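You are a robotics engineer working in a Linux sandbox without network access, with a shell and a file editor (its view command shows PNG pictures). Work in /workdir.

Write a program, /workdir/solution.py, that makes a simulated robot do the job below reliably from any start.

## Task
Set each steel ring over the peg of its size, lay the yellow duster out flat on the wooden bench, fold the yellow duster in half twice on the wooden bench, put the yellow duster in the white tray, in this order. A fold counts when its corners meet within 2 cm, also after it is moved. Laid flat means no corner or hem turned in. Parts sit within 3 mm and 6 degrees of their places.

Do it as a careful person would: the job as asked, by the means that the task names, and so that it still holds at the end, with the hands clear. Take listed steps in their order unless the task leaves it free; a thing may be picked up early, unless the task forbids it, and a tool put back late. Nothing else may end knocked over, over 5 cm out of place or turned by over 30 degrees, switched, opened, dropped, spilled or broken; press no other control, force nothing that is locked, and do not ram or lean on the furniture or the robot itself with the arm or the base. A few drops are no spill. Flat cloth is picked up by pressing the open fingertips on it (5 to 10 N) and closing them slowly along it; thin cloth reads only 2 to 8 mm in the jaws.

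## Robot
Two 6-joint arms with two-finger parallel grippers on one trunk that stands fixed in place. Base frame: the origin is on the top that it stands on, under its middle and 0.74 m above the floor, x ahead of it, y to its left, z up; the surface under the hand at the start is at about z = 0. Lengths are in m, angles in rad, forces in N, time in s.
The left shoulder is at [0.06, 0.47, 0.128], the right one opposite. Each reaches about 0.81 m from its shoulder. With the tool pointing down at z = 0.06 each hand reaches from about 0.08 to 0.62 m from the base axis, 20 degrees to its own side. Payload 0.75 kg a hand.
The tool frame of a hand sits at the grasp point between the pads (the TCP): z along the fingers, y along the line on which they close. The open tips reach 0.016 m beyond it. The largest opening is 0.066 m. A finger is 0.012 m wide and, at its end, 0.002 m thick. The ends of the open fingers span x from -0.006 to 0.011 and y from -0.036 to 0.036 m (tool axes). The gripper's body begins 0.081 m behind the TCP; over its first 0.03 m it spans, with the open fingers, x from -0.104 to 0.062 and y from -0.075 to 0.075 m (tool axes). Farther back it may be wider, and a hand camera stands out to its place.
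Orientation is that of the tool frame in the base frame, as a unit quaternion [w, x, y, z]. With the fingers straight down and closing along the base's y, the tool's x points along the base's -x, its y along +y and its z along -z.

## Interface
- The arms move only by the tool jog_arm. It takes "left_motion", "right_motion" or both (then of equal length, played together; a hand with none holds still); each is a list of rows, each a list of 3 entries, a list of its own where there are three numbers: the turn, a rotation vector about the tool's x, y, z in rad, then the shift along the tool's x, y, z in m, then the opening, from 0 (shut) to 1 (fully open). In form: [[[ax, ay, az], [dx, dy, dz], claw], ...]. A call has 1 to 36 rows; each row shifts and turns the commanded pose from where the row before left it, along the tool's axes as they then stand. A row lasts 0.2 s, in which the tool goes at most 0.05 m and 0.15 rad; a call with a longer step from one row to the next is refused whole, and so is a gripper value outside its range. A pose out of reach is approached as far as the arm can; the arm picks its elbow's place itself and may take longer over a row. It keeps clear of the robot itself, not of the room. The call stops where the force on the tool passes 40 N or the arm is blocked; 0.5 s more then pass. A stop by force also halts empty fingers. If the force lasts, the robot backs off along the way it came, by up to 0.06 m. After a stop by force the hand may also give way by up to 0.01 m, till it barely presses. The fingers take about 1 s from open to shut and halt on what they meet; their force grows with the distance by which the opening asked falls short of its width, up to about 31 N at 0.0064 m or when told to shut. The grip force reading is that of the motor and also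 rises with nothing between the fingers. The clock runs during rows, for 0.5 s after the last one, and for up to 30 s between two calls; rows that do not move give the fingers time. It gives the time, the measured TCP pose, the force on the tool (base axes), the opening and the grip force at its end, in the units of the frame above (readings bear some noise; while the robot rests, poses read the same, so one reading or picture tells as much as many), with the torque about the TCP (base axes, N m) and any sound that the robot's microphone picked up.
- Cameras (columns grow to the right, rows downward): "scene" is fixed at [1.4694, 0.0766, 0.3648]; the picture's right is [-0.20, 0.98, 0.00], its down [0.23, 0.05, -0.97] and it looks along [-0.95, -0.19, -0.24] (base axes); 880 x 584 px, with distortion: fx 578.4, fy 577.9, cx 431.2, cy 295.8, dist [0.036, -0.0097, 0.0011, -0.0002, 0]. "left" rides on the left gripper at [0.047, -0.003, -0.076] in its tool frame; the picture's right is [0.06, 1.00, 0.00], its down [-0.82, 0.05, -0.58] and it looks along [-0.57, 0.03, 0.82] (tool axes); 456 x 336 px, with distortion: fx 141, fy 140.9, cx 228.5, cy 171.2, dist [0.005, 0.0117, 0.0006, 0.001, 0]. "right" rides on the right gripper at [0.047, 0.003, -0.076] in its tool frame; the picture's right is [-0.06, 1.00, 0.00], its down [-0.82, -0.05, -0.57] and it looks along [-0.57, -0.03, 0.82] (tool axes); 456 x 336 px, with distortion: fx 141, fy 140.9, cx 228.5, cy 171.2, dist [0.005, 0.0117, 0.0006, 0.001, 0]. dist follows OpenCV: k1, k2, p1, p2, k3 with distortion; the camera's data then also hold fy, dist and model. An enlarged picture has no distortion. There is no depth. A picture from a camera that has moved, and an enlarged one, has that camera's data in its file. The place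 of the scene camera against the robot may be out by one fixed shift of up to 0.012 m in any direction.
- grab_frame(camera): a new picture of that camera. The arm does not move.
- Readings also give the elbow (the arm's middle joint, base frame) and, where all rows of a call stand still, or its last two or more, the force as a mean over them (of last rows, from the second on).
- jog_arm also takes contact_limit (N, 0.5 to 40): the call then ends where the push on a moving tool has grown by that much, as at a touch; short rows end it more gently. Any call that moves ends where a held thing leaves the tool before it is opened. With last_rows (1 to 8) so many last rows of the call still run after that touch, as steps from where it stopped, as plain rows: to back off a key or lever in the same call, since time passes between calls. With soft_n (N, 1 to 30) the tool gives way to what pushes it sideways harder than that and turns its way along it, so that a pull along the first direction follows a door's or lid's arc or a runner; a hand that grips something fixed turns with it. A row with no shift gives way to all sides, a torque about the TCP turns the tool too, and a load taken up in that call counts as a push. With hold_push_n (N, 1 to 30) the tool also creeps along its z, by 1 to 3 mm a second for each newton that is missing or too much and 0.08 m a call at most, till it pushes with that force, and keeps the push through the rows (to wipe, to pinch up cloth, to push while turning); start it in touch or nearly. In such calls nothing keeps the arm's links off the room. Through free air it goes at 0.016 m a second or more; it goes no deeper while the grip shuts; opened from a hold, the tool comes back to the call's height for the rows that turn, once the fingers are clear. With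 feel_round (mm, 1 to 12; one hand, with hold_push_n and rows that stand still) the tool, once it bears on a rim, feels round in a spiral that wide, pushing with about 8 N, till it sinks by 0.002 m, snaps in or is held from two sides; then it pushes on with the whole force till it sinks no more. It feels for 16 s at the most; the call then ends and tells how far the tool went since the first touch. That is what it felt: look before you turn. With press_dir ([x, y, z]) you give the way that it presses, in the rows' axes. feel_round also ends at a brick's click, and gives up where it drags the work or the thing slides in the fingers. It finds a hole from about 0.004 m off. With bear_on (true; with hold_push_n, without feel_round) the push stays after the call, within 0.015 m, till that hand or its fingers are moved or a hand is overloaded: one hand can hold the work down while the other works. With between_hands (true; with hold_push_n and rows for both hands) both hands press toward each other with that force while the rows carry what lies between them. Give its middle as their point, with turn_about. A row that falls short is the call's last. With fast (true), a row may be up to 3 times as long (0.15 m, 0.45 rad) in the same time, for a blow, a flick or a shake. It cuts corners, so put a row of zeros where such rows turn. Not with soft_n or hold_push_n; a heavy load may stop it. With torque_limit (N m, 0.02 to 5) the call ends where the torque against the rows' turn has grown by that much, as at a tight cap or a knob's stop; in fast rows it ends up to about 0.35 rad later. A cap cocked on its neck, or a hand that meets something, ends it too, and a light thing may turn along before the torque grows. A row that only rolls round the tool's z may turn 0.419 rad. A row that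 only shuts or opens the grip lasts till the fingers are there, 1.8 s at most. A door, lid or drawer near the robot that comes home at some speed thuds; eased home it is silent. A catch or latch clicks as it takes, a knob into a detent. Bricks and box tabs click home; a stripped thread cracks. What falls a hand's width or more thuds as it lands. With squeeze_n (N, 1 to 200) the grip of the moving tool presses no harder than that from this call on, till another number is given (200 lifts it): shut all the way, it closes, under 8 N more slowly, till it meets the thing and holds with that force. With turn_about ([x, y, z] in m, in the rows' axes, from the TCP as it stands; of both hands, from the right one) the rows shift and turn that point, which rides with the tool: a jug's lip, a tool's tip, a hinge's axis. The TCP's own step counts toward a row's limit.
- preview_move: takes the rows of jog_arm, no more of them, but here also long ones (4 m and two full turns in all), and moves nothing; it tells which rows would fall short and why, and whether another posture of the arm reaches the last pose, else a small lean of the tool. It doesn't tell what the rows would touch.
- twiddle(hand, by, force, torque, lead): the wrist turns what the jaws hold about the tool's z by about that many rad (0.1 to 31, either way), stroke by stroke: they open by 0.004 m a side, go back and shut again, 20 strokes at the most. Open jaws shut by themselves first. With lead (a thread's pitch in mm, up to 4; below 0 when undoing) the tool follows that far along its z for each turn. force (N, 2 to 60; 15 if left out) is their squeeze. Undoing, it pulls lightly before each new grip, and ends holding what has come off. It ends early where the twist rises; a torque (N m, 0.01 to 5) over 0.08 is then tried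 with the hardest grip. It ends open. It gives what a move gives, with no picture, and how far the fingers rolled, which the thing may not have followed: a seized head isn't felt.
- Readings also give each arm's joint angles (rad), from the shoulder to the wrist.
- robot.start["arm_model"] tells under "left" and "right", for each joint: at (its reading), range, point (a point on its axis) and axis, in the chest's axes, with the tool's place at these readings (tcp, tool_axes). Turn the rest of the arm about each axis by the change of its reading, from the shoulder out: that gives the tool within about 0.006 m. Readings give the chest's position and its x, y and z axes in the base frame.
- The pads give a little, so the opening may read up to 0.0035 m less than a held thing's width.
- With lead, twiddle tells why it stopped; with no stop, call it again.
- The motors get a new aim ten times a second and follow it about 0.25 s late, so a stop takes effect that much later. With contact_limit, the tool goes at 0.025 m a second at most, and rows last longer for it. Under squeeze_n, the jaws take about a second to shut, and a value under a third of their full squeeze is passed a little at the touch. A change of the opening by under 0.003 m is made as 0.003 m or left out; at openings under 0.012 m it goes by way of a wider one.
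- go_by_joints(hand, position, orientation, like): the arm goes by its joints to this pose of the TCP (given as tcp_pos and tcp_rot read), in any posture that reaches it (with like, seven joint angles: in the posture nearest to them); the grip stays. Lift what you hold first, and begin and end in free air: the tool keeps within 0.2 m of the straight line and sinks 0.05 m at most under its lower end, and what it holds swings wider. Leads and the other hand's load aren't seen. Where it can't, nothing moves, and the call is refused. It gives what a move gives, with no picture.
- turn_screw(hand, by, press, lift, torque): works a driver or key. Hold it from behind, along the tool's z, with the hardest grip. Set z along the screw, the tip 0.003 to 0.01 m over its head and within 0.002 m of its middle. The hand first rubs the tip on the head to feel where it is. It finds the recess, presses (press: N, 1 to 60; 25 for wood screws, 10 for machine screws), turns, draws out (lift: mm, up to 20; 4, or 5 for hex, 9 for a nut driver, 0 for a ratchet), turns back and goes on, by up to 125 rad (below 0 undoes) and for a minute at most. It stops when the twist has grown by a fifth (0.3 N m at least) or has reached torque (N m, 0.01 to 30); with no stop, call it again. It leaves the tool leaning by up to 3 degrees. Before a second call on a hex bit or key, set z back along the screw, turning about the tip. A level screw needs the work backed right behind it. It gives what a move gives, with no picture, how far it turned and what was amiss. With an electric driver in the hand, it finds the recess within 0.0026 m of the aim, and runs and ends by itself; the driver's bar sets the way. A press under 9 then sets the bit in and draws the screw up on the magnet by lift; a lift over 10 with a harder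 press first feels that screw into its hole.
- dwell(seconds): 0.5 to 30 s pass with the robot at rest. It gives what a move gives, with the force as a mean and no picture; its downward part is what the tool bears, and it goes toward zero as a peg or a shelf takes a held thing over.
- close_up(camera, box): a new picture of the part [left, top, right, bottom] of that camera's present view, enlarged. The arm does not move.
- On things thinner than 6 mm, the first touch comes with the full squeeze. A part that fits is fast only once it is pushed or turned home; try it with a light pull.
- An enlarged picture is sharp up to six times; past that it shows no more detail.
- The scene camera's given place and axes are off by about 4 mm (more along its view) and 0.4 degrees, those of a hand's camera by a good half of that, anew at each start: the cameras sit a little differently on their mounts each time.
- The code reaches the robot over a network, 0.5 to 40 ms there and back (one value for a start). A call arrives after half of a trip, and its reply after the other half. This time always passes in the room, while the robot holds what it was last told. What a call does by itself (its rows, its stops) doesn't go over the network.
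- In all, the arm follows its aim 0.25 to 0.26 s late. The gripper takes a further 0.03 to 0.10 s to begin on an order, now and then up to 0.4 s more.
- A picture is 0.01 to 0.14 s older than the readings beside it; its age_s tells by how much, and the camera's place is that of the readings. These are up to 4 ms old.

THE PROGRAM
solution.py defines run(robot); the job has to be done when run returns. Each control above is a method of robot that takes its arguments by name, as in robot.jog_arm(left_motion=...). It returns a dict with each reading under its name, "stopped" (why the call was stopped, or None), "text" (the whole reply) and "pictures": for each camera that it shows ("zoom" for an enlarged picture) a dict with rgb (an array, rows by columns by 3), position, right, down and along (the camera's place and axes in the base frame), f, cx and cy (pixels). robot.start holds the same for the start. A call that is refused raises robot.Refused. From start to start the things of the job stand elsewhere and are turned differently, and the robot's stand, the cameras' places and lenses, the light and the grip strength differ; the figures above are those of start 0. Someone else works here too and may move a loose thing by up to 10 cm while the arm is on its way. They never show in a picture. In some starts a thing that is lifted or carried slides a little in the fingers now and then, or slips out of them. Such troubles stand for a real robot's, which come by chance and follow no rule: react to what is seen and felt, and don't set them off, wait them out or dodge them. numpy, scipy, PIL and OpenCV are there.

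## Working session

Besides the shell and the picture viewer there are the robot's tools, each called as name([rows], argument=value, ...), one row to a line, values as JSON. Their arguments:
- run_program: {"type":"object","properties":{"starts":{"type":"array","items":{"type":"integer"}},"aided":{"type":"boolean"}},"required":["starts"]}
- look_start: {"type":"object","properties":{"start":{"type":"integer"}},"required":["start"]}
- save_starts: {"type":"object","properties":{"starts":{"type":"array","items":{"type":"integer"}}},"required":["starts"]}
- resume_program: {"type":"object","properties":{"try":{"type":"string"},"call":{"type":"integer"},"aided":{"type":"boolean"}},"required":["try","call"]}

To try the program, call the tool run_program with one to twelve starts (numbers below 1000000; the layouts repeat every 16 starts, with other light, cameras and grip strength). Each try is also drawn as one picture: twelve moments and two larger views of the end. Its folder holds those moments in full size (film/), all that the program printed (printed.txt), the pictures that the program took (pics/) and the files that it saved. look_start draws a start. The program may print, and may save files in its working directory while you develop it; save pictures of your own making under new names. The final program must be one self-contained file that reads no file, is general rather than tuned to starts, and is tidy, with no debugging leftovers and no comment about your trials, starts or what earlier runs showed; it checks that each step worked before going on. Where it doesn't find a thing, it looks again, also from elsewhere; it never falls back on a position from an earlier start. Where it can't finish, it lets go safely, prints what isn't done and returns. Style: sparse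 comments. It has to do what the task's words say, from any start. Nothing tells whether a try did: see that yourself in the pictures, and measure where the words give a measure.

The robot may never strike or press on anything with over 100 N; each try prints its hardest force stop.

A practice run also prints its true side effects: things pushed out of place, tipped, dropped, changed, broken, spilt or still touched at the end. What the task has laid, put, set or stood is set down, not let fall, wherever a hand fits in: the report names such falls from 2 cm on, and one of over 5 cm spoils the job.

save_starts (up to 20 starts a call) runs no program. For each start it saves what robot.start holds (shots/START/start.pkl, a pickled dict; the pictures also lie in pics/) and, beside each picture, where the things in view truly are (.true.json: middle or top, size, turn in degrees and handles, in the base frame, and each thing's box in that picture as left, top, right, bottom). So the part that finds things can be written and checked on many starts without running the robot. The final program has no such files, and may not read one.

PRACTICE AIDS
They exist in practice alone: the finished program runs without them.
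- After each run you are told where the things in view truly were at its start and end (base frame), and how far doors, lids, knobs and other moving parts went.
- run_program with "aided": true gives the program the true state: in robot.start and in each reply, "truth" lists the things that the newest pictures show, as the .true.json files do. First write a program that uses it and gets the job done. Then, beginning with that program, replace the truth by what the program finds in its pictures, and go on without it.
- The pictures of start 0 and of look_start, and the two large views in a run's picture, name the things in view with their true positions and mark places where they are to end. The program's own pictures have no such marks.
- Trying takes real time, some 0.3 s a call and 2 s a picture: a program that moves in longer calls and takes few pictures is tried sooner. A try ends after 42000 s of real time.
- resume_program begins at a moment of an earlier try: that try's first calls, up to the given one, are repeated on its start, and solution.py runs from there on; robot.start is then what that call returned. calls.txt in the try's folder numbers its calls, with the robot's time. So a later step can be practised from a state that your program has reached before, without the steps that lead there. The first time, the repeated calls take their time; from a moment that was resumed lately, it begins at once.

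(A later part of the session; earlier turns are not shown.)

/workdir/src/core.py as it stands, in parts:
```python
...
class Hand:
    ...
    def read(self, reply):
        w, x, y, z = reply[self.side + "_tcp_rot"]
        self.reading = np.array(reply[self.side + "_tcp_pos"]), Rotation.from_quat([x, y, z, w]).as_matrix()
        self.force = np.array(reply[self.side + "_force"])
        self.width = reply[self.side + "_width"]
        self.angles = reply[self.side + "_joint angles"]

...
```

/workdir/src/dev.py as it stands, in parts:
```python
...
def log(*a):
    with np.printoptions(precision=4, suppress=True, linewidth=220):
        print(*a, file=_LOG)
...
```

run_program(starts=[204,205,206,207,208,209,210,211,213,217,218,219], aided=true)

```text
start 204: the program ran to its end; ended at 632 s after 516 calls; force stops 0; side effects: none; picture: runs/033_start204/film.png
truly, at the start (base frame, m): eight millimetre setting ring middle [0.429, -0.027, 0.007], turned -119.0 degrees; twelve millimetre setting ring middle [0.63, 0.045, 0.007], turned 92.0 degrees; sixteen millimetre setting ring middle [0.521, -0.179, 0.017], turned 82.0 degrees; twenty millimetre setting ring middle [0.585, -0.12, 0.017], turned -15.0 degrees; twenty-four millimetre setting ring middle [0.344, -0.142, 0.012], turned -121.0 degrees; thirty millimetre setting ring middle [0.672, -0.122, 0.017], turned 50.0 degrees; yellow duster middle [0.523, 0.072, 0.019], its own corners [[0.488, -0.007, 0.001], [0.443, 0.093, 0.001], [0.465, 0.134, 0.001], [0.634, 0.114, 0.001]], 26% lying open; wooden bench top [0.335, -0.05, 0.0], turned 90.0 degrees; white tray top [0.599, 0.339, 0.003], turned 82.0 degrees; blue t-shirt middle [0.338, -0.522, 0.044], its own corners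 (two of the hem, then the upper outer ends) [[0.33, -0.428, 0.003], [0.356, -0.532, 0.002], [0.209, -0.441, 0.012], [0.397, -0.453, 0.001]], the middle of its top edge [0.306, -0.632, 0.005], 12% lying open; ring stand middle [0.53, -0.3, 0.027], turned 90.0 degrees
truly, at the end (base frame, m): eight millimetre setting ring middle [0.663, -0.3, 0.033], turned -163.0 degrees; twelve millimetre setting ring middle [0.623, -0.299, 0.033], turned 16.0 degrees; sixteen millimetre setting ring middle [0.577, -0.3, 0.033], turned 64.0 degrees; twenty millimetre setting ring middle [0.527, -0.299, 0.033], turned -26.0 degrees; twenty-four millimetre setting ring middle [0.471, -0.3, 0.033], turned -106.0 degrees; thirty millimetre setting ring middle [0.411, -0.299, 0.033], turned 48.0 degrees; yellow duster middle [0.353, 0.341, 0.004], its own corners [[0.287, 0.262, 0.003], [0.283, 0.275, 0.001], [0.286, 0.271, 0.001], [0.286, 0.267, 0.003]], 26% lying open; wooden bench top [0.335, -0.05, 0.0], turned 90.0 degrees; white tray top [0.599, 0.339, 0.003], turned 82.0 degrees; duster tray middle [0.599, 0.339, 0.011], turned 82.0 degrees; plated test nut middle [0.41, 0.46, -0.183], turned 90.0 degrees; beige kit board middle [0.395, 0.17, -0.189], turned 90.0 degrees; blue t-shirt middle [0.338, -0.522, 0.044], its own corners (two of the hem, then the upper outer ends) [[0.33, -0.428, 0.003], [0.356, -0.532, 0.002], [0.209, -0.441, 0.012], [0.397, -0.453, 0.001]], the middle of its top edge [0.306, -0.632, 0.005], 12% lying open; ring stand middle [0.53, -0.3, 0.027], turned 90.0 degrees; red kit board middle [0.53, -0.22, 0.008], turned 90.0 degrees; grey kit board middle [0.088, 0.17, -0.189], turned 90.0 degrees

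start 205: the program ran to its end; ended at 663 s after 552 calls; force stops 0; side effects: none; picture: runs/033_start205/film.png
truly, at the start (base frame, m): eight millimetre setting ring middle [0.417, 0.012, 0.007], turned 128.0 degrees; twelve millimetre setting ring middle [0.721, -0.246, 0.007], turned -90.0 degrees; sixteen millimetre setting ring middle [0.533, -0.176, 0.017], turned 77.0 degrees; twenty millimetre setting ring middle [0.494, -0.094, 0.014], turned -52.0 degrees; twenty-four millimetre setting ring middle [0.385, -0.172, 0.017], turned -85.0 degrees; thirty millimetre setting ring middle [0.698, -0.084, 0.012], turned 14.0 degrees; yellow duster middle [0.528, 0.116, 0.02], its own corners [[0.525, 0.03, 0.001], [0.444, 0.125, 0.007], [0.457, 0.183, 0.001], [0.647, 0.145, 0.001]], 28% lying open; wooden bench top [0.335, -0.05, 0.0], turned 90.0 degrees; white tray top [0.608, 0.392, 0.003], turned 93.0 degrees; blue t-shirt middle [0.338, -0.522, 0.044], its own corners (two of the hem, then the upper outer ends) [[0.33, -0.428, 0.003], [0.356, -0.532, 0.002], [0.209, -0.441, 0.012], [0.397, -0.453, 0.001]], the middle of its top edge [0.306, -0.632, 0.005], 12% lying open; duster tray middle [0.608, 0.392, 0.011], turned 93.0 degrees; ring stand middle [0.53, -0.3, 0.027], turned 90.0 degrees
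truly, at the end (base frame, m): eight millimetre setting ring middle [0.664, -0.3, 0.033], turned 103.0 degrees; twelve millimetre setting ring middle [0.624, -0.3, 0.033], turned -91.0 degrees; sixteen millimetre setting ring middle [0.578, -0.299, 0.033], turned 6.0 degrees; twenty millimetre setting ring middle [0.527, -0.3, 0.033], turned -121.0 degrees; twenty-four millimetre setting ring middle [0.472, -0.3, 0.033], turned -99.0 degrees; thirty millimetre setting ring middle [0.411, -0.3, 0.033], turned 12.0 degrees; yellow duster middle [0.595, 0.402, 0.008], its own corners [[0.518, 0.339, 0.005], [0.516, 0.341, 0.008], [0.52, 0.336, 0.008], [0.518, 0.349, 0.008]], 25% lying open; wooden bench top [0.335, -0.05, 0.0], turned 90.0 degrees; white tray top [0.608, 0.392, 0.003], turned 93.0 degrees; duster tray middle [0.608, 0.392, 0.011], turned 93.0 degrees; blue t-shirt middle [0.338, -0.522, 0.044], its own corners (two of the hem, then the upper outer ends) [[0.33, -0.428, 0.003], [0.356, -0.532, 0.002], [0.209, -0.441, 0.012], [0.397, -0.453, 0.001]], the middle of its top edge [0.306, -0.632, 0.005], 12% lying open; ring stand middle [0.53, -0.3, 0.027], turned 90.0 degrees; red kit board middle [0.53, -0.22, 0.008], turned 90.0 degrees; square column middle [0.495, 0.327, -0.31], turned 90.0 degrees

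start 206: the program ran to its end; ended at 612 s after 512 calls; force stops 0; side effects: ring board is still touched; gauge duster is still touched; picture: runs/033_start206/film.png
truly, at the start (base frame, m): eight millimetre setting ring middle [0.54, -0.145, 0.017], turned -155.0 degrees; twelve millimetre setting ring middle [0.642, -0.208, 0.017], turned -24.0 degrees; sixteen millimetre setting ring middle [0.498, -0.23, 0.017], turned 156.0 degrees; twenty millimetre setting ring middle [0.367, 0.023, 0.007], turned -55.0 degrees; twenty-four millimetre setting ring middle [0.35, -0.134, 0.013], turned 123.0 degrees; thirty millimetre setting ring middle [0.471, -0.135, 0.017], turned -32.0 degrees; yellow duster middle [0.528, 0.117, 0.017], its own corners [[0.508, 0.049, 0.002], [0.454, 0.151, 0.001], [0.464, 0.201, 0.001], [0.628, 0.136, 0.001]], 26% lying open; wooden bench top [0.335, -0.05, 0.0], turned 90.0 degrees; white tray top [0.59, 0.344, 0.003], turned 86.0 degrees; blue t-shirt middle [0.338, -0.522, 0.044], its own corners (two of the hem, then the upper outer ends) [[0.33, -0.428, 0.003], [0.356, -0.532, 0.002], [0.209, -0.441, 0.012], [0.397, -0.453, 0.001]], the middle of its top edge [0.306, -0.632, 0.005], 12% lying open; duster tray middle [0.59, 0.344, 0.011], turned 86.0 degrees; ring stand middle [0.53, -0.3, 0.027], turned 90.0 degrees
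truly, at the end (base frame, m): eight millimetre setting ring middle [0.663, -0.299, 0.033], turned -165.0 degrees; twelve millimetre setting ring middle [0.623, -0.299, 0.033], turned -29.0 degrees; sixteen millimetre setting ring middle [0.577, -0.299, 0.033], turned -159.0 degrees; twenty millimetre setting ring middle [0.526, -0.298, 0.033], turned -82.0 degrees; twenty-four millimetre setting ring middle [0.471, -0.299, 0.033], turned 139.0 degrees; thirty millimetre setting ring middle [0.41, -0.298, 0.033], turned -44.0 degrees; yellow duster middle [0.282, 0.064, 0.001], its own corners [[0.119, -0.069, 0.005], [0.399, -0.08, 0.001], [0.443, 0.199, 0.001], [0.151, 0.225, 0.001]], 100% lying open; wooden bench top [0.335, -0.05, 0.0], turned 90.0 degrees; white tray top [0.59, 0.344, 0.003], turned 86.0 degrees; red kit board middle [0.53, -0.22, 0.008], turned 90.0 degrees; bolt jig middle [0.465, 0.17, -0.177], turned 90.0 degrees; plated test bolt middle [0.48, -0.05, -0.152], turned 90.0 degrees; plated test bolt middle [0.48, -0.115, -0.152], turned 90.0 degrees; duster tray middle [0.59, 0.344, 0.011], turned 86.0 degrees; beige kit board middle [0.395, 0.17, -0.189], turned 90.0 degrees; plated test bolt middle [0.48, 0.015, -0.152], turned 90.0 degrees

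start 207: the program ran to its end; ended at 612 s after 505 calls; force stops 0; side effects: none; picture: runs/033_start207/film.png
truly, at the start (base frame, m): eight millimetre setting ring middle [0.391, 0.006, 0.007], turned 153.0 degrees; twelve millimetre setting ring middle [0.468, -0.186, 0.017], turned 3.0 degrees; sixteen millimetre setting ring middle [0.551, -0.22, 0.017], turned 150.0 degrees; twenty millimetre setting ring middle [0.669, 0.032, 0.007], turned 9.0 degrees; twenty-four millimetre setting ring middle [0.332, -0.129, 0.007], turned -159.0 degrees; thirty millimetre setting ring middle [0.677, -0.144, 0.017], turned 74.0 degrees; yellow duster middle [0.527, 0.134, 0.019], its own corners [[0.506, 0.065, 0.001], [0.448, 0.158, 0.001], [0.458, 0.189, 0.003], [0.602, 0.148, 0.001]], 25% lying open; wooden bench top [0.335, -0.05, 0.0], turned 90.0 degrees; white tray top [0.6, 0.351, 0.003], turned 84.0 degrees; blue t-shirt middle [0.338, -0.522, 0.044], its own corners (two of the hem, then the upper outer ends) [[0.33, -0.428, 0.003], [0.356, -0.532, 0.002], [0.209, -0.441, 0.012], [0.397, -0.453, 0.001]], the middle of its top edge [0.306, -0.632, 0.005], 12% lying open; duster tray middle [0.6, 0.351, 0.011], turned 84.0 degrees; ring stand middle [0.53, -0.3, 0.027], turned 90.0 degrees
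truly, at the end (base frame, m): eight millimetre setting ring middle [0.663, -0.3, 0.033], turned 109.0 degrees; twelve millimetre setting ring middle [0.622, -0.3, 0.033], turned -24.0 degrees; sixteen millimetre setting ring middle [0.577, -0.299, 0.033], turned 154.0 degrees; twenty millimetre setting ring middle [0.526, -0.3, 0.033], turned -69.0 degrees; twenty-four millimetre setting ring middle [0.471, -0.3, 0.033], turned -179.0 degrees; thirty millimetre setting ring middle [0.41, -0.299, 0.033], turned 75.0 degrees; yellow duster middle [0.288, 0.062, 0.002], its own corners [[0.426, -0.087, 0.007], [0.14, -0.07, 0.007], [0.148, 0.215, 0.001], [0.438, 0.19, 0.001]], 96% lying open; wooden bench top [0.335, -0.05, 0.0], turned 90.0 degrees; white tray top [0.6, 0.351, 0.003], turned 84.0 degrees; blue t-shirt middle [0.338, -0.522, 0.044], its own corners (two of the hem, then the upper outer ends) [[0.33, -0.428, 0.003], [0.356, -0.532, 0.002], [0.209, -0.441, 0.012], [0.397, -0.453, 0.001]], the middle of its top edge [0.306, -0.632, 0.005], 12% lying open; ring stand middle [0.529, -0.3, 0.027], turned 90.0 degrees; red kit board middle [0.53, -0.22, 0.008], turned 90.0 degrees; duster tray middle [0.6, 0.351, 0.011], turned 84.0 degrees

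start 208: the program ran to its end; ended at 670 s after 556 calls; force stops 0; side effects: gauge duster is still touched; picture: runs/033_start208/film.png
truly, at the start (base frame, m): eight millimetre setting ring middle [0.262, -0.141, 0.007], turned -117.0 degrees; twelve millimetre setting ring middle [0.474, -0.058, 0.007], turned 151.0 degrees; sixteen millimetre setting ring middle [0.505, -0.175, 0.017], turned 74.0 degrees; twenty millimetre setting ring middle [0.585, 0.052, 0.007], turned -152.0 degrees; twenty-four millimetre setting ring middle [0.37, -0.119, 0.017], turned 113.0 degrees; thirty millimetre setting ring middle [0.652, -0.19, 0.017], turned 75.0 degrees; yellow duster middle [0.49, 0.114, 0.019], its own corners [[0.46, 0.045, 0.001], [0.412, 0.153, 0.001], [0.454, 0.189, 0.001], [0.581, 0.144, 0.001]], 23% lying open; wooden bench top [0.335, -0.05, 0.0], turned 90.0 degrees; white tray top [0.584, 0.359, 0.003], turned 91.0 degrees; blue t-shirt middle [0.338, -0.522, 0.044], its own corners (two of the hem, then the upper outer ends) [[0.33, -0.428, 0.003], [0.356, -0.532, 0.002], [0.209, -0.441, 0.012], [0.397, -0.453, 0.001]], the middle of its top edge [0.306, -0.632, 0.005], 12% lying open; duster tray middle [0.584, 0.359, 0.011], turned 91.0 degrees
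truly, at the end (base frame, m): eight millimetre setting ring middle [0.663, -0.3, 0.033], turned -165.0 degrees; twelve millimetre setting ring middle [0.622, -0.3, 0.033], turned 123.0 degrees; sixteen millimetre setting ring middle [0.577, -0.3, 0.033], turned 63.0 degrees; twenty millimetre setting ring middle [0.526, -0.3, 0.033], turned 132.0 degrees; twenty-four millimetre setting ring middle [0.471, -0.299, 0.033], turned 86.0 degrees; thirty millimetre setting ring middle [0.41, -0.3, 0.033], turned 77.0 degrees; yellow duster middle [0.288, 0.067, 0.003], its own corners [[0.158, 0.228, 0.001], [0.132, -0.059, 0.012], [0.424, -0.091, 0.001], [0.385, 0.165, 0.038]], 94% lying open; wooden bench top [0.335, -0.05, 0.0], turned 90.0 degrees; white tray top [0.584, 0.359, 0.003], turned 91.0 degrees; red kit board middle [0.53, -0.22, 0.008], turned 90.0 degrees; ring stand middle [0.529, -0.3, 0.027], turned 90.0 degrees; duster tray middle [0.584, 0.359, 0.011], turned 91.0 degrees; dowel pin middle [0.44, -0.065, -0.348], turned 90.0 degrees; dowel pin middle [0.5, -0.065, -0.348], turned 90.0 degrees; riser block middle [0.385, -0.132, -0.359], turned 90.0 degrees; gauge bridge middle [0.43, 0.13, -0.351], turned 90.0 degrees

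start 209: the program ran to its end; ended at 677 s after 558 calls; force stops 0; side effects: gauge duster is still touched; picture: runs/033_start209/film.png
truly, at the start (base frame, m): eight millimetre setting ring middle [0.706, -0.071, 0.007], turned -20.0 degrees; twelve millimetre setting ring middle [0.714, -0.162, 0.007], turned 120.0 degrees; sixteen millimetre setting ring middle [0.546, -0.191, 0.017], turned -34.0 degrees; twenty millimetre setting ring middle [0.369, -0.235, 0.017], turned 174.0 degrees; twenty-four millimetre setting ring middle [0.433, -0.091, 0.013], turned -27.0 degrees; thirty millimetre setting ring middle [0.617, -0.052, 0.007], turned -29.0 degrees; yellow duster middle [0.513, 0.066, 0.019], its own corners [[0.511, -0.01, 0.002], [0.43, 0.081, 0.004], [0.46, 0.119, 0.001], [0.616, 0.117, 0.001]], 27% lying open; wooden bench top [0.335, -0.05, 0.0], turned 90.0 degrees; white tray top [0.585, 0.37, 0.003], turned 90.0 degrees; blue t-shirt middle [0.338, -0.522, 0.044], its own corners (two of the hem, then the upper outer ends) [[0.33, -0.428, 0.003], [0.356, -0.532, 0.002], [0.209, -0.441, 0.012], [0.397, -0.453, 0.001]], the middle of its top edge [0.306, -0.632, 0.005], 12% lying open; duster tray middle [0.585, 0.37, 0.011], turned 90.0 degrees; ring stand middle [0.53, -0.3, 0.027], turned 90.0 degrees
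truly, at the end (base frame, m): eight millimetre setting ring middle [0.663, -0.3, 0.033], turned -28.0 degrees; twelve millimetre setting ring middle [0.623, -0.3, 0.033], turned 131.0 degrees; sixteen millimetre setting ring middle [0.577, -0.3, 0.033], turned -45.0 degrees; twenty millimetre setting ring middle [0.526, -0.3, 0.033], turned 136.0 degrees; twenty-four millimetre setting ring middle [0.471, -0.3, 0.033], turned -93.0 degrees; thirty millimetre setting ring middle [0.411, -0.3, 0.033], turned -40.0 degrees; yellow duster middle [0.554, 0.366, 0.009], its own corners [[0.48, 0.305, 0.016], [0.478, 0.311, 0.015], [0.479, 0.311, 0.022], [0.472, 0.319, 0.026]], 24% lying open; wooden bench top [0.335, -0.05, 0.0], turned 90.0 degrees; white tray top [0.585, 0.37, 0.003], turned 90.0 degrees; duster tray middle [0.585, 0.37, 0.011], turned 90.0 degrees; blue t-shirt middle [0.338, -0.522, 0.044], its own corners (two of the hem, then the upper outer ends) [[0.33, -0.428, 0.003], [0.356, -0.532, 0.002], [0.209, -0.441, 0.012], [0.397, -0.453, 0.001]], the middle of its top edge [0.306, -0.632, 0.005], 12% lying open; ring stand middle [0.529, -0.3, 0.027], turned 90.0 degrees; red kit board middle [0.53, -0.22, 0.008], turned 90.0 degrees; square column middle [0.495, 0.327, -0.31], turned 90.0 degrees; square column middle [0.425, 0.327, -0.31], turned 90.0 degrees; thumb nut middle [0.495, 0.46, -0.357], turned 90.0 degrees

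start 210: the program ran to its end; ended at 599 s after 484 calls; force stops 0; side effects: none; picture: runs/033_start210/film.png
truly, at the start (base frame, m): eight millimetre setting ring middle [0.318, -0.146, 0.007], turned 92.0 degrees; twelve millimetre setting ring middle [0.398, -0.037, 0.007], turned 13.0 degrees; sixteen millimetre setting ring middle [0.528, -0.225, 0.017], turned 167.0 degrees; twenty millimetre setting ring middle [0.564, 0.033, 0.007], turned -179.0 degrees; twenty-four millimetre setting ring middle [0.322, -0.228, 0.007], turned 113.0 degrees; thirty millimetre setting ring middle [0.643, -0.116, 0.017], turned 28.0 degrees; yellow duster middle [0.515, 0.151, 0.019], its own corners [[0.504, 0.07, 0.001], [0.43, 0.158, 0.001], [0.437, 0.196, 0.002], [0.581, 0.165, 0.001]], 26% lying open; wooden bench top [0.335, -0.05, 0.0], turned 90.0 degrees; white tray top [0.601, 0.35, 0.003], turned 88.0 degrees; red kit board middle [0.53, -0.22, 0.008], turned 90.0 degrees; duster tray middle [0.601, 0.35, 0.011], turned 88.0 degrees; ring stand middle [0.53, -0.3, 0.027], turned 90.0 degrees
truly, at the end (base frame, m): eight millimetre setting ring middle [0.664, -0.299, 0.033], turned 59.0 degrees; twelve millimetre setting ring middle [0.624, -0.299, 0.033], turned -26.0 degrees; sixteen millimetre setting ring middle [0.578, -0.299, 0.033], turned 155.0 degrees; twenty millimetre setting ring middle [0.527, -0.299, 0.033], turned 156.0 degrees; twenty-four millimetre setting ring middle [0.472, -0.3, 0.033], turned 92.0 degrees; thirty millimetre setting ring middle [0.411, -0.3, 0.033], turned 23.0 degrees; yellow duster middle [0.356, 0.346, 0.003], its own corners [[0.288, 0.277, 0.001], [0.287, 0.279, 0.001], [0.282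, 0.277, 0.001], [0.282, 0.279, 0.008]], 27% lying open; wooden bench top [0.335, -0.05, 0.0], turned 90.0 degrees; white tray top [0.601, 0.35, 0.003], turned 88.0 degrees; blue t-shirt middle [0.338, -0.522, 0.044], its own corners (two of the hem, then the upper outer ends) [[0.33, -0.428, 0.003], [0.356, -0.532, 0.002], [0.209, -0.441, 0.012], [0.397, -0.453, 0.001]], the middle of its top edge [0.306, -0.632, 0.005], 12% lying open; ring stand middle [0.53, -0.3, 0.027], turned 90.0 degrees; duster tray middle [0.601, 0.35, 0.011], turned 88.0 degrees; red kit board middle [0.53, -0.22, 0.008], turned 90.0 degrees

start 211: the program ran to its end; ended at 571 s after 449 calls; force stops 0; side effects: none; picture: runs/033_start211/film.png
truly, at the start (base frame, m): eight millimetre setting ring middle [0.412, -0.162, 0.017], turned -169.0 degrees; twelve millimetre setting ring middle [0.309, -0.157, 0.007], turned -54.0 degrees; sixteen millimetre setting ring middle [0.501, -0.196, 0.017], turned 138.0 degrees; twenty millimetre setting ring middle [0.386, -0.215, 0.017], turned 16.0 degrees; twenty-four millimetre setting ring middle [0.61, -0.133, 0.017], turned -127.0 degrees; thirty millimetre setting ring middle [0.486, -0.066, 0.007], turned -170.0 degrees; yellow duster middle [0.55, 0.092, 0.018], its own corners [[0.541, 0.021, 0.001], [0.464, 0.101, 0.013], [0.48, 0.149, 0.008], [0.614, 0.119, 0.001]], 26% lying open; wooden bench top [0.335, -0.05, 0.0], turned 90.0 degrees; white tray top [0.603, 0.338, 0.003], turned 88.0 degrees; red kit board middle [0.53, -0.22, 0.008], turned 90.0 degrees; duster tray middle [0.603, 0.338, 0.011], turned 88.0 degrees; ring stand middle [0.53, -0.3, 0.027], turned 90.0 degrees
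truly, at the end (base frame, m): eight millimetre setting ring middle [0.663, -0.3, 0.033], turned 164.0 degrees; twelve millimetre setting ring middle [0.623, -0.3, 0.033], turned -86.0 degrees; sixteen millimetre setting ring middle [0.577, -0.3, 0.033], turned 123.0 degrees; twenty millimetre setting ring middle [0.527, -0.3, 0.033], turned 2.0 degrees; twenty-four millimetre setting ring middle [0.472, -0.299, 0.033], turned -135.0 degrees; thirty millimetre setting ring middle [0.41, -0.3, 0.033], turned 176.0 degrees; yellow duster middle [0.351, 0.429, 0.0], its own corners [[0.283, 0.279, 0.001], [0.284, 0.572, -0.01], [0.283, 0.575, -0.011], [0.283, 0.285, 0.005]], 51% lying open; wooden bench top [0.335, -0.05, 0.0], turned 90.0 degrees; white tray top [0.603, 0.338, 0.003], turned 88.0 degrees; blue t-shirt middle [0.338, -0.522, 0.044], its own corners (two of the hem, then the upper outer ends) [[0.33, -0.428, 0.003], [0.356, -0.532, 0.002], [0.209, -0.441, 0.012], [0.397, -0.453, 0.001]], the middle of its top edge [0.306, -0.632, 0.005], 12% lying open; ring stand middle [0.53, -0.3, 0.027], turned 90.0 degrees; red kit board middle [0.53, -0.22, 0.008], turned 90.0 degrees

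start 213: the program ran to its end; ended at 596 s after 474 calls; force stops 0; side effects: none; picture: runs/033_start213/film.png
truly, at the start (base frame, m): eight millimetre setting ring middle [0.354, -0.206, 0.012], turned -87.0 degrees; twelve millimetre setting ring middle [0.697, -0.096, 0.013], turned -168.0 degrees; sixteen millimetre setting ring middle [0.492, -0.226, 0.017], turned -1.0 degrees; twenty millimetre setting ring middle [0.432, -0.047, 0.007], turned 108.0 degrees; twenty-four millimetre setting ring middle [0.424, -0.149, 0.017], turned -120.0 degrees; thirty millimetre setting ring middle [0.626, -0.216, 0.017], turned -20.0 degrees; yellow duster middle [0.566, 0.125, 0.018], its own corners [[0.563, 0.045, 0.001], [0.479, 0.121, 0.001], [0.493, 0.181, 0.001], [0.649, 0.191, 0.001]], 28% lying open; wooden bench top [0.335, -0.05, 0.0], turned 90.0 degrees; white tray top [0.592, 0.347, 0.003], turned 87.0 degrees; blue t-shirt middle [0.338, -0.522, 0.044], its own corners (two of the hem, then the upper outer ends) [[0.33, -0.428, 0.003], [0.356, -0.532, 0.002], [0.209, -0.441, 0.012], [0.397, -0.453, 0.001]], the middle of its top edge [0.306, -0.632, 0.005], 12% lying open; duster tray middle [0.592, 0.347, 0.011], turned 87.0 degrees; ring stand middle [0.53, -0.3, 0.027], turned 90.0 degrees
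truly, at the end (base frame, m): eight millimetre setting ring middle [0.664, -0.3, 0.033], turned -30.0 degrees; twelve millimetre setting ring middle [0.623, -0.3, 0.033], turned 152.0 degrees; sixteen millimetre setting ring middle [0.578, -0.299, 0.033], turned -21.0 degrees; twenty millimetre setting ring middle [0.527, -0.3, 0.033], turned 74.0 degrees; twenty-four millimetre setting ring middle [0.472, -0.3, 0.033], turned -138.0 degrees; thirty millimetre setting ring middle [0.411, -0.3, 0.033], turned -18.0 degrees; yellow duster middle [0.283, 0.087, 0.002], its own corners [[0.439, 0.222, 0.008], [0.175, 0.208, 0.012], [0.124, -0.049, 0.012], [0.401, -0.05, 0.001]], 94% lying open; wooden bench top [0.335, -0.05, 0.0], turned 90.0 degrees; white tray top [0.592, 0.347, 0.003], turned 87.0 degrees; blue t-shirt middle [0.338, -0.522, 0.044], its own corners (two of the hem, then the upper outer ends) [[0.33, -0.428, 0.003], [0.356, -0.532, 0.002], [0.209, -0.441, 0.012], [0.397, -0.453, 0.001]], the middle of its top edge [0.306, -0.632, 0.005], 12% lying open; beige kit board middle [0.395, 0.17, -0.189], turned 90.0 degrees; ring stand middle [0.53, -0.3, 0.027], turned 90.0 degrees; red kit board middle [0.53, -0.22, 0.008], turned 90.0 degrees; fixture base middle [0.325, 0.13, -0.355], turned 90.0 degrees; duster tray middle [0.592, 0.347, 0.011], turned 87.0 degrees; square column middle [0.425, 0.327, -0.31], turned 90.0 degrees

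start 217: the program ran to its end; ended at 625 s after 503 calls; force stops 0; side effects: gauge duster is still touched; picture: runs/033_start217/film.png
truly, at the start (base frame, m): eight millimetre setting ring middle [0.493, 0.039, 0.007], turned -57.0 degrees; twelve millimetre setting ring middle [0.39, 0.089, 0.007], turned -12.0 degrees; sixteen millimetre setting ring middle [0.496, -0.118, 0.017], turned 165.0 degrees; twenty millimetre setting ring middle [0.261, -0.034, 0.007], turned 90.0 degrees; twenty-four millimetre setting ring middle [0.346, -0.029, 0.013], turned -42.0 degrees; thirty millimetre setting ring middle [0.648, 0.038, 0.007], turned 31.0 degrees; yellow duster middle [0.5, 0.184, 0.018], its own corners [[0.486, 0.109, 0.001], [0.41, 0.197, 0.001], [0.433, 0.238, 0.003], [0.566, 0.216, 0.003]], 27% lying open; wooden bench top [0.335, 0.05, 0.0], turned 90.0 degrees; white tray top [0.597, 0.468, 0.003], turned 91.0 degrees; blue t-shirt middle [0.338, -0.422, 0.044], its own corners (two of the hem, then the upper outer ends) [[0.33, -0.328, 0.003], [0.356, -0.432, 0.002], [0.209, -0.341, 0.012], [0.397, -0.353, 0.001]], the middle of its top edge [0.306, -0.532, 0.005], 12% lying open; duster tray middle [0.597, 0.468, 0.011], turned 91.0 degrees; ring stand middle [0.53, -0.2, 0.027], turned 90.0 degrees
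truly, at the end (base frame, m): eight millimetre setting ring middle [0.663, -0.202, 0.033], turned -74.0 degrees; twelve millimetre setting ring middle [0.623, -0.201, 0.033], turned -47.0 degrees; sixteen millimetre setting ring middle [0.577, -0.201, 0.033], turned 160.0 degrees; twenty millimetre setting ring middle [0.526, -0.2, 0.033], turned 61.0 degrees; twenty-four millimetre setting ring middle [0.471, -0.2, 0.033], turned -15.0 degrees; thirty millimetre setting ring middle [0.41, -0.2, 0.033], turned -22.0 degrees; yellow duster middle [0.349, 0.459, 0.01], its own corners [[0.279, 0.385, 0.007], [0.29, 0.381, 0.008], [0.28, 0.424, 0.067], [0.296, 0.394, 0.032]], 27% lying open; wooden bench top [0.335, 0.05, 0.0], turned 90.0 degrees; white tray top [0.597, 0.468, 0.003], turned 91.0 degrees; blue t-shirt middle [0.338, -0.422, 0.044], its own corners (two of the hem, then the upper outer ends) [[0.33, -0.328, 0.003], [0.356, -0.432, 0.002], [0.209, -0.341, 0.012], [0.397, -0.353, 0.001]], the middle of its top edge [0.306, -0.532, 0.005], 12% lying open; duster tray middle [0.597, 0.468, 0.011], turned 91.0 degrees; ring stand middle [0.529, -0.201, 0.027], turned 90.0 degrees; red kit board middle [0.53, -0.12, 0.008], turned 90.0 degrees; square column middle [0.425, 0.427, -0.31], turned 90.0 degrees; square column middle [0.495, 0.427, -0.31], turned 90.0 degrees; thumb nut middle [0.425, 0.56, -0.357], turned 90.0 degrees

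start 218: the program ran to its end; ended at 643 s after 517 calls; force stops 0; side effects: gauge duster is still touched; picture: runs/033_start218/film.png
truly, at the start (base frame, m): eight millimetre setting ring middle [0.617, -0.219, 0.017], turned 170.0 degrees; twelve millimetre setting ring middle [0.701, -0.162, 0.015], turned -145.0 degrees; sixteen millimetre setting ring middle [0.492, -0.186, 0.017], turned 7.0 degrees; twenty millimetre setting ring middle [0.33, -0.255, 0.007], turned -155.0 degrees; twenty-four millimetre setting ring middle [0.42, -0.089, 0.013], turned -69.0 degrees; thirty millimetre setting ring middle [0.563, -0.113, 0.017], turned 1.0 degrees; yellow duster middle [0.546, 0.135, 0.018], its own corners [[0.55, 0.053, 0.001], [0.462, 0.133, 0.005], [0.462, 0.184, 0.001], [0.656, 0.185, 0.001]], 28% lying open; wooden bench top [0.335, -0.05, 0.0], turned 90.0 degrees; white tray top [0.595, 0.389, 0.003], turned 91.0 degrees; blue t-shirt middle [0.338, -0.522, 0.044], its own corners (two of the hem, then the upper outer ends) [[0.33, -0.428, 0.003], [0.356, -0.532, 0.002], [0.209, -0.441, 0.012], [0.397, -0.453, 0.001]], the middle of its top edge [0.306, -0.632, 0.005], 12% lying open; duster tray middle [0.595, 0.389, 0.011], turned 91.0 degrees; ring stand middle [0.53, -0.3, 0.027], turned 90.0 degrees
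truly, at the end (base frame, m): eight millimetre setting ring middle [0.663, -0.3, 0.033], turned 105.0 degrees; twelve millimetre setting ring middle [0.622, -0.3, 0.033], turned -139.0 degrees; sixteen millimetre setting ring middle [0.577, -0.3, 0.033], turned -9.0 degrees; twenty millimetre setting ring middle [0.526, -0.3, 0.033], turned -162.0 degrees; twenty-four millimetre setting ring middle [0.471, -0.3, 0.033], turned -132.0 degrees; thirty millimetre setting ring middle [0.41, -0.3, 0.033], turned -7.0 degrees; yellow duster middle [0.286, 0.038, 0.001], its own corners [[0.126, 0.159, 0.001], [0.163, -0.112, 0.004], [0.449, -0.088, 0.005], [0.413, 0.198, 0.01]], 97% lying open; wooden bench top [0.335, -0.05, 0.0], turned 90.0 degrees; white tray top [0.595, 0.389, 0.003], turned 91.0 degrees; duster tray middle [0.595, 0.389, 0.011], turned 91.0 degrees; red kit board middle [0.53, -0.22, 0.008], turned 90.0 degrees; ring stand middle [0.529, -0.3, 0.027], turned 90.0 degrees; riser block middle [0.385, -0.132, -0.359], turned 90.0 degrees

start 219: the program ran to its end; ended at 558 s after 462 calls; force stops 0; side effects: none; picture: runs/033_start219/film.png
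truly, at the start (base frame, m): eight millimetre setting ring middle [0.322, -0.122, 0.007], turned -8.0 degrees; twelve millimetre setting ring middle [0.732, -0.223, 0.007], turned -33.0 degrees; sixteen millimetre setting ring middle [0.519, -0.2, 0.017], turned 149.0 degrees; twenty millimetre setting ring middle [0.425, -0.09, 0.013], turned 9.0 degrees; twenty-four millimetre setting ring middle [0.335, -0.227, 0.007], turned 82.0 degrees; thirty millimetre setting ring middle [0.565, -0.123, 0.017], turned -40.0 degrees; yellow duster middle [0.577, 0.086, 0.02], its own corners [[0.571, 0.008, 0.001], [0.49, 0.098, 0.001], [0.506, 0.135, 0.002], [0.693, 0.12, 0.001]], 26% lying open; wooden bench top [0.335, -0.05, 0.0], turned 90.0 degrees; white tray top [0.585, 0.354, 0.003], turned 93.0 degrees; blue t-shirt middle [0.338, -0.522, 0.044], its own corners (two of the hem, then the upper outer ends) [[0.33, -0.428, 0.003], [0.356, -0.532, 0.002], [0.209, -0.441, 0.012], [0.397, -0.453, 0.001]], the middle of its top edge [0.306, -0.632, 0.005], 12% lying open; duster tray middle [0.585, 0.354, 0.011], turned 93.0 degrees; ring stand middle [0.53, -0.3, 0.027], turned 90.0 degrees
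truly, at the end (base frame, m): eight millimetre setting ring middle [0.664, -0.299, 0.033], turned -41.0 degrees; twelve millimetre setting ring middle [0.623, -0.299, 0.033], turned -29.0 degrees; sixteen millimetre setting ring middle [0.577, -0.299, 0.033], turned 137.0 degrees; twenty millimetre setting ring middle [0.527, -0.299, 0.033], turned -65.0 degrees; twenty-four millimetre setting ring middle [0.471, -0.3, 0.033], turned 73.0 degrees; thirty millimetre setting ring middle [0.41, -0.3, 0.033], turned -49.0 degrees; yellow duster middle [0.57, 0.355, 0.007], its own corners [[0.498, 0.284, 0.005], [0.498, 0.288, 0.006], [0.501, 0.283, 0.011], [0.498, 0.292, 0.005]], 25% lying open; wooden bench top [0.335, -0.05, 0.0], turned 90.0 degrees; white tray top [0.585, 0.354, 0.003], turned 93.0 degrees; duster tray middle [0.585, 0.354, 0.011], turned 93.0 degrees; blue t-shirt middle [0.338, -0.522, 0.044], its own corners (two of the hem, then the upper outer ends) [[0.33, -0.428, 0.003], [0.356, -0.532, 0.002], [0.209, -0.441, 0.012], [0.397, -0.453, 0.001]], the middle of its top edge [0.306, -0.632, 0.005], 12% lying open; ring stand middle [0.53, -0.3, 0.027], turned 90.0 degrees; red kit board middle [0.53, -0.22, 0.008], turned 90.0 degrees; square column middle [0.495, 0.327, -0.31], turned 90.0 degrees
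```

```bash
cd /workdir && python3 exp/seq.py runs/033_start2* ; for r in runs/033_start2*; do echo $r $(grep -h "^SEATED" $r/log.txt | sed 's/.*} //' | cut -c1-8) $(grep -c "^TROUBLE" $r/log.txt); done; grep -h "^TROUBLE" runs/033_start2*/log.txt | sort | uniq -c | sort -rn
```

```text
204 S6 .27 q <[0.3 0.09 0. ]> .38 qta i .73 p ii .87 p ii .99 F .5{6,6} .51{5,6} G2.1 .26{15} i .26{13}
205 S6 .28 qta ii .96 i .97 p ii .99 F .5{10,15} .5{9,15} G1.9 .26{15} i .26{15} .26{15} S4.1 .25{13} DONE@663
     
206 S6 .26 qta i .52 qta ii .72 p ii .98 ii .98 p p! p! p ii .0
207 S6 .25 q <[0.2 0.12 0. ]> .35 q t <d corner shows> .44 m! < pinched there> .44 qta .63 q t! t a ii .77 p i
208 S6 .23 q <0.26 0.11 0. ]> .38 qta ii .99 i .99 p ii .0 i .99 p ii .0 i .0 p p! p! p! < pinched there> .99 p p!
209 S6 .27 qta ii .81 p ii .86 p ii .98 i .99 F .52{7,13} .52{7,21} G1.9 .27{16} i .27{19} .26{19} S4.2
210 S6 .26 q! q short .3 p! p i .66 q short .38 q <0.32 0.11 0. ]> .46 qta ii .99 i .0 F .49{7,10} .5{6,10} G2.2 .26{8} i .27{9}
211 S6 .26 q! q t <d corner shows> .41 qta ii .79 p ii .0 i .0 p ii .0 F .53{2,7}
213 S6 .28 qta ii .44 q short .32 qta i .51 qta i
217 S6 .27 qta ii .82 qta ii .99 p ii .0 F .51{5,11} .49{7,11} G2.0
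218 S6 .28 qta ii .96 p ii .98 F .51{11,15} m .39 qta
219 S6 .26 qta ii .98 F .52{12,15} .5{11,24} G1.9 .27{14} i .26{15} .26{16} S4.8 .25{11} DONE@558
     
runs/033_start204 222.0 OF 1
runs/033_start205 262.1 OF 1
runs/033_start206 194.2 OF 1
runs/033_start207 246.3 OF 4
runs/033_start208 239.6 OF 3
runs/033_start209 231.5 OF 0
runs/033_start210 171.7 OF 1
runs/033_start211 151.3 OF 1
runs/033_start213 276.3 OF 2
runs/033_start217 206.4 OF 0
runs/033_start218 292.0 OF 4
runs/033_start219 244.6 OF 1
      3 TROUBLE the 8 mm ring was not gripped well
      2 TROUBLE the duster cannot be pinched there
      2 TROUBLE the 16 mm ring was not gripped well
      2 TROUBLE the 12 mm ring is not where it was
      2 TROUBLE no second corner shows
      1 TROUBLE the right hand does not reach [0.32 0.11 0.  ]
      1 TROUBLE the right hand does not reach [0.3  0.09 0.  ]
      1 TROUBLE the right hand does not reach [0.26 0.11 0.  ]
      1 TROUBLE the right hand does not reach [0.2  0.12 0.  ]
      1 TROUBLE the 8 mm ring slipped out
      1 TROUBLE the 8 mm ring is not where it was
      1 TROUBLE the 24 mm ring is not where it was
      1 TROUBLE the 16 mm ring slipped out
```

```bash
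cd /workdir && for r in runs/033_start2*; do echo "== $r"; grep -hE "^(MEASURE|ASLANT|REJECT)" $r/log.txt | sed 's/moved .*\]\] own/own/; s/ err .*//; s/ moved .*//' | cut -c1-170; done
```

```text
== runs/033_start204
MEASURE 0 blunt [2, 1, 2, 0] sides [292, 292, 291, 292] dents [1, 2, 4, 1] own [1, 2, 3, 0] z [1, 2, 1, 1]
ASLANT 0.4 from above 1.9 z 1
MEASURE 1 blunt [5, 2, 1, 2] sides [144, 294, 146, 294] dents [1, 1, 0, 1]
== runs/033_start205
MEASURE 0 blunt [-2, 2, 1, 21] sides [289, 289, 279, 292] dents [2, 3, 1, 1] own [0, 1, 2, 3] z [5, 1, 1, 15]
MEASURE 0 blunt [-1, 3, 1, 10] sides [289, 290, 280, 292] dents [2, 3, 1, 1] own [0, 1, 2, 3] z [6, 1, 1, 16]
MEASURE 0 blunt [5, 0, 3, 3] sides [293, 289, 294, 295] dents [2, 1, 1, 2] own [1, 0, 3, 2] z [9, 4, 1, 10]
ASLANT 2.4 from above 2.5 z 1
MEASURE 1 blunt [10, 3, 3, 5] sides [147, 297, 147, 298] dents [1, 2, 2, 1]
== runs/033_start206
MEASURE 0 blunt [10, 0, 13, 1] sides [292, 286, 292, 292] dents [2, 2, 3, 1] own [1, 0, 3, 2] z [16, 7, 13, 1]
MEASURE 0 blunt [9, 0, 6, 1] sides [294, 288, 291, 292] dents [1, 2, 2, 1] own [1, 0, 3, 2] z [15, 7, 12, 1]
MEASURE 0 blunt [2, 11, 1, 1] sides [295, 293, 294, 294] dents [0, 1, 0, 1] own [0, 1, 2, 3] z [5, 1, 1, 1]
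== runs/033_start207
== runs/033_start208
MEASURE 0 blunt [7, 1, 13, 1] sides [293, 291, 291, 292] dents [1, 1, 0, 2] own [1, 2, 3, 0] z [14, 1, 1, 1]
MEASURE 0 blunt [7, 1, 11, 1] sides [294, 292, 291, 292] dents [2, 0, 0, 2] own [1, 2, 3, 0] z [14, 1, 1, 1]
MEASURE 0 blunt [0, 4, 1, 13] sides [294, 293, 291, 292] dents [1, 1, 1, 1] own [2, 1, 0, 3] z [1, 1, 1, 15]
MEASURE 0 blunt [0, 4, 1, 12] sides [294, 293, 292, 292] dents [1, 1, 1, 0] own [2, 1, 0, 3] z [1, 1, 1, 15]
MEASURE 0 blunt [7, 2, 13, 1] sides [295, 292, 293, 294] dents [2, 1, 0, 1] own [1, 2, 3, 0] z [12, 1, 1, 1]
MEASURE 0 blunt [7, 2, 12, 1] sides [294, 292, 294, 294] dents [2, 0, 0, 1] own [1, 2, 3, 0] z [12, 1, 1, 1]
MEASURE 0 blunt [7, 2, 20, 0] sides [292, 294, 293, 293] dents [1, 0, 3, 1] own [1, 2, 3, 0] z [13, 1, 1, 1]
== runs/033_start209
MEASURE 0 blunt [0, 1, 3, 11] sides [294, 289, 291, 294] dents [3, 1, 1, 2] own [0, 1, 2, 3] z [2, 1, 1, 8]
MEASURE 0 blunt [-1, 1, 3, 5] sides [294, 290, 293, 296] dents [3, 1, 2, 1] own [0, 1, 2, 3] z [2, 1, 1, 9]
ASLANT 1.8 from above 2.9 z 1
MEASURE 1 blunt [2, 3, 5, 8] sides [147, 299, 147, 299] dents [1, 1, 2, 2]
== runs/033_start210
MEASURE 0 blunt [3, 1, 11, 1] sides [294, 292, 292, 294] dents [2, 1, 1, 2] own [1, 0, 3, 2] z [4, 1, 6, 4]
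MEASURE 0 blunt [4, 1, 3, 0] sides [293, 293, 292, 294] dents [1, 0, 1, 1] own [1, 0, 3, 2] z [4, 1, 4, 4]
ASLANT 3.6 from above 3.0 z 4
MEASURE 1 blunt [4, 1, 2, 4] sides [147, 295, 148, 294] dents [1, 1, 1, 1]
== runs/033_start211
MEASURE 0 blunt [1, 13, 4, 7] sides [296, 294, 296, 296] dents [5, 8, 1, 0] own [0, 3, 2, 1] z [1, 2, 1, 12]
MEASURE 0 blunt [0, 4, 5, 7] sides [294, 296, 296, 296] dents [1, 1, 1, 0] own [0, 3, 2, 1] z [1, 1, 1, 12]
MEASURE 0 blunt [4, 1, 4, 1] sides [294, 295, 295, 294] dents [3, 0, 2, 1] own [3, 0, 1, 2] z [4, 1, 1, 1]
ASLANT 2.9 from above 3.6 z 1
MEASURE 1 blunt [4, 4, 3, 4] sides [147, 298, 147, 296] dents [2, 1, 0, 1]
== runs/033_start213
== runs/033_start217
MEASURE 0 blunt [3, 3, 5, 1] sides [294, 290, 295, 293] dents [1, 4, 0, 2] own [1, 0, 3, 2] z [8, 3, 10, 1]
ASLANT 9.5 from above 4.9 z 10
MEASURE 0 blunt [1, 3, 2, 1] sides [294, 294, 296, 296] dents [1, 2, 1, 1] own [0, 1, 2, 3] z [1, 1, 1, 1]
ASLANT 0.7 from above 1.7 z 1
MEASURE 1 blunt [4, 4, 1, 1] sides [147, 295, 147, 295] dents [1, 1, 1, 1]
== runs/033_start218
MEASURE 0 blunt [1, 5, 3, 3] sides [287, 295, 292, 286] dents [2, 1, 3, 1] own [0, 1, 2, 3] z [13, 1, 1, 1]
MEASURE 0 blunt [9, 2, 3, 0] sides [295, 292, 295, 296] dents [1, 1, 1, 1] own [1, 0, 3, 2] z [16, 1, 1, 1]
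ASLANT 0.5 from above 2.7 z 1
MEASURE 1 blunt [12, 3, 2, 1] sides [149, 299, 147, 300] dents [1, 0, 0, 1]
REJECT strip [ 3.0512  6.2925  1.7839  7.4215 12.193   1.0405]
== runs/033_start219
MEASURE 0 blunt [0, 4, 3, 5] sides [294, 290, 292, 294] dents [1, 2, 2, 1] own [0, 3, 2, 1] z [1, 1, 1, 9]
ASLANT 2.9 from above 3.0 z 1
MEASURE 1 blunt [2, 2, 6, 5] sides [147, 297, 147, 298] dents [2, 1, 1, 1]
```

```bash
cd /workdir && python3 - <<'EOF'
import re,glob,numpy as np
for r in sorted(glob.glob('runs/033_start2*'))+sorted(glob.glob('runs/032_start*'))[:4]:
    T=np.array([[float(a),float(b)] for a,b in re.findall(r'^\s+\[(\d+)s t=([\d.]+)',open(r+'/log.txt').read(),re.M)])
    print(r[5:], ' '.join(f"{t:.0f}:{np.interp(t,T[:,1],T[:,0])/60:.0f}m" for t in range(100,int(T[-1,1]),100)), f'end {T[-1,1]:.0f}:{T[-1,0]/60:.0f}m')
EOF
grep -hE "^(PACKET|PINCH stow|PINCH fold2)" runs/033_start{204,205,209,210,217,219}/log.txt | grep -v " mid \| low " | cut -c1-220
```

```text
033_start204 100:6m 200:11m 300:34m 400:54m 500:69m 600:87m end 631:92m
033_start205 100:6m 200:11m 300:25m 400:45m 500:62m 600:78m end 663:90m
033_start206 100:6m 200:11m 300:36m 400:58m 500:74m 600:91m end 611:92m
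033_start207 100:6m 200:12m 300:26m 400:49m 500:72m 600:91m end 607:92m
033_start208 100:6m 200:11m 300:28m 400:49m 500:64m 600:79m end 668:92m
033_start209 100:6m 200:11m 300:31m 400:49m 500:63m 600:79m end 673:92m
033_start210 100:6m 200:13m 300:38m 400:60m 500:75m end 597:92m
033_start211 100:6m 200:17m 300:46m 400:63m 500:78m end 567:92m
033_start213 100:6m 200:12m 300:24m 400:49m 500:72m end 595:92m
033_start217 100:6m 200:11m 300:34m 400:57m 500:72m 600:88m end 622:92m
033_start218 100:6m 200:12m 300:20m 400:44m 500:61m 600:83m end 639:91m
033_start219 100:6m 200:11m 300:29m 400:49m 500:64m end 558:76m
032_start192 100:6m 200:13m 300:28m 400:36m 500:46m 600:60m 700:71m 800:80m end 898:91m
032_start193 100:6m 200:13m 300:22m 400:34m 500:43m 600:54m end 651:59m
032_start194 100:6m 200:15m 300:30m 400:42m 500:51m 600:60m 700:69m 800:82m end 893:92m
032_start195 100:6m 200:16m 300:29m 400:37m 500:48m 600:61m 700:73m 800:81m end 879:91m
PINCH fold2 left 60 held [ 60.5 -13.3   0. ] w 2.1 OK
PACKET tidy laid own [[288, 262, 6], [283, 276, 1], [286, 272, 1], [289, 268, 6]] spread 16 open 0.26 top 0.022 excess [9, 4, 3, 8, 8] leeway 16.5
PACKET tidy ironed own [[287, 262, 3], [283, 275, 1], [286, 271, 1], [286, 267, 3]] spread 14 open 0.26 top 0.023 excess [6, 2, 3, 8, 11] leeway 16.5
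PINCH fold2 left 60 held [ 60.7 -22.9   0. ] w 1.9 OK
PACKET tidy laid own [[286, 275, 1], [282, 280, 4], [284, 275, 4], [282, 290, 4]] spread 16 open 0.26 top 0.021 excess [16, 3, 2, 2, 5] leeway 16.5
PACKET tidy ironed own [[282, 273, 1], [278, 278, 3], [279, 273, 4], [275, 287, 3]] spread 16 open 0.26 top 0.02 excess [12, 2, 3, 3, 5] leeway 16.5
PACKET tidy slid own [[295, 41, 1], [291, 46, 3], [292, 42, 3], [288, 55, 3]] spread 16 open 0.26 top 0.02 excess [14, 3, 2] leeway 16.5
PINCH stow left 50 step 3.0 off [1.6 1.8 1.7] roll 6/-60 tilt 0.00 F 7.4 w 4.1 OK
PACKET stow up own [[295, 52, 1], [290, 56, 1], [292, 51, 1], [287, 64, 3]] spread 15 open 0.23 top 0.025
PACKET check stowed own [[518, 339, 5], [516, 341, 8], [520, 336, 8], [518, 349, 8]] spread 13 open 0.25 top 0.029 excess [13, 4] leeway 16.5
PINCH fold2 left 60 held [ 60.8 -30.7   0. ] w 1.9 OK
PACKET tidy laid own [[289, 279, 4], [292, 285, 2], [286, 283, 7], [277, 290, 1]] spread 17 open 0.27 top 0.018 excess [14, 12, 9, 0, 9] leeway 16.5
PACKET tidy ironed own [[285, 278, 3], [288, 283, 2], [279, 281, 2], [270, 291, 1]] spread 20 open 0.27 top 0.018 excess [14, 10, 11, 4, 8] leeway 16.5
PACKET tidy slid own [[239, 38, 3], [242, 44, 2], [233, 41, 2], [225, 51, 1]] spread 19 open 0.26 top 0.018 excess [14, 11, 10] leeway 16.5
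PINCH stow left 50 step 3.0 off [-0.  1.  1.] roll 1/-60 tilt 0.00 F 8.0 w 4.2 OK
PACKET stow up own [[241, 45, 4], [244, 51, 2], [236, 50, 3], [227, 58, 1]] spread 19 open 0.23 top 0.026
PINCH fold2 left 60 held [ 60.8 -16.9   0. ] w 2.2 OK
PACKET tidy laid own [[291, 278, 1], [290, 281, 1], [286, 277, 1], [287, 282, 7]] spread 8 open 0.26 top 0.014 excess [4, 8, 6, 3, 4] leeway 16.5
PINCH fold2 left 60 held [ 62.8 -19.3   0. ] w 2.0 OK
PINCH fold2 left 60 held [ 59.6 -22.1   0. ] w 1.9 OK
PACKET tidy laid own [[280, 275, 1], [279, 277, 1], [282, 271, 5], [287, 284, 1]] spread 14 open 0.27 top 0.018 excess [3, 8, 3, 8, 8] leeway 16.5
PACKET tidy ironed own [[275, 273, 1], [273, 275, 2], [276, 268, 6], [283, 281, 1]] spread 16 open 0.26 top 0.017 excess [3, 2, 3, 11, 12] leeway 16.5
PACKET tidy slid own [[260, 7, 1], [258, 10, 2], [261, 2, 6], [267, 16, 1]] spread 16 open 0.26 top 0.017 excess [2, 0, 3] leeway 16.5
PINCH stow left 50 step 3.0 off [ 0.1 -0.2  0.3] roll -2/-60 tilt 0.00 F 8.7 w 4.8 OK
PACKET stow up own [[265, 10, 1], [263, 13, 2], [266, 6, 7], [271, 18, 1]] spread 14 open 0.23 top 0.024
PACKET check stowed own [[498, 284, 5], [498, 288, 6], [501, 283, 11], [498, 292, 5]] spread 11 open 0.25 top 0.022 excess [6, 3] leeway 16.5
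```

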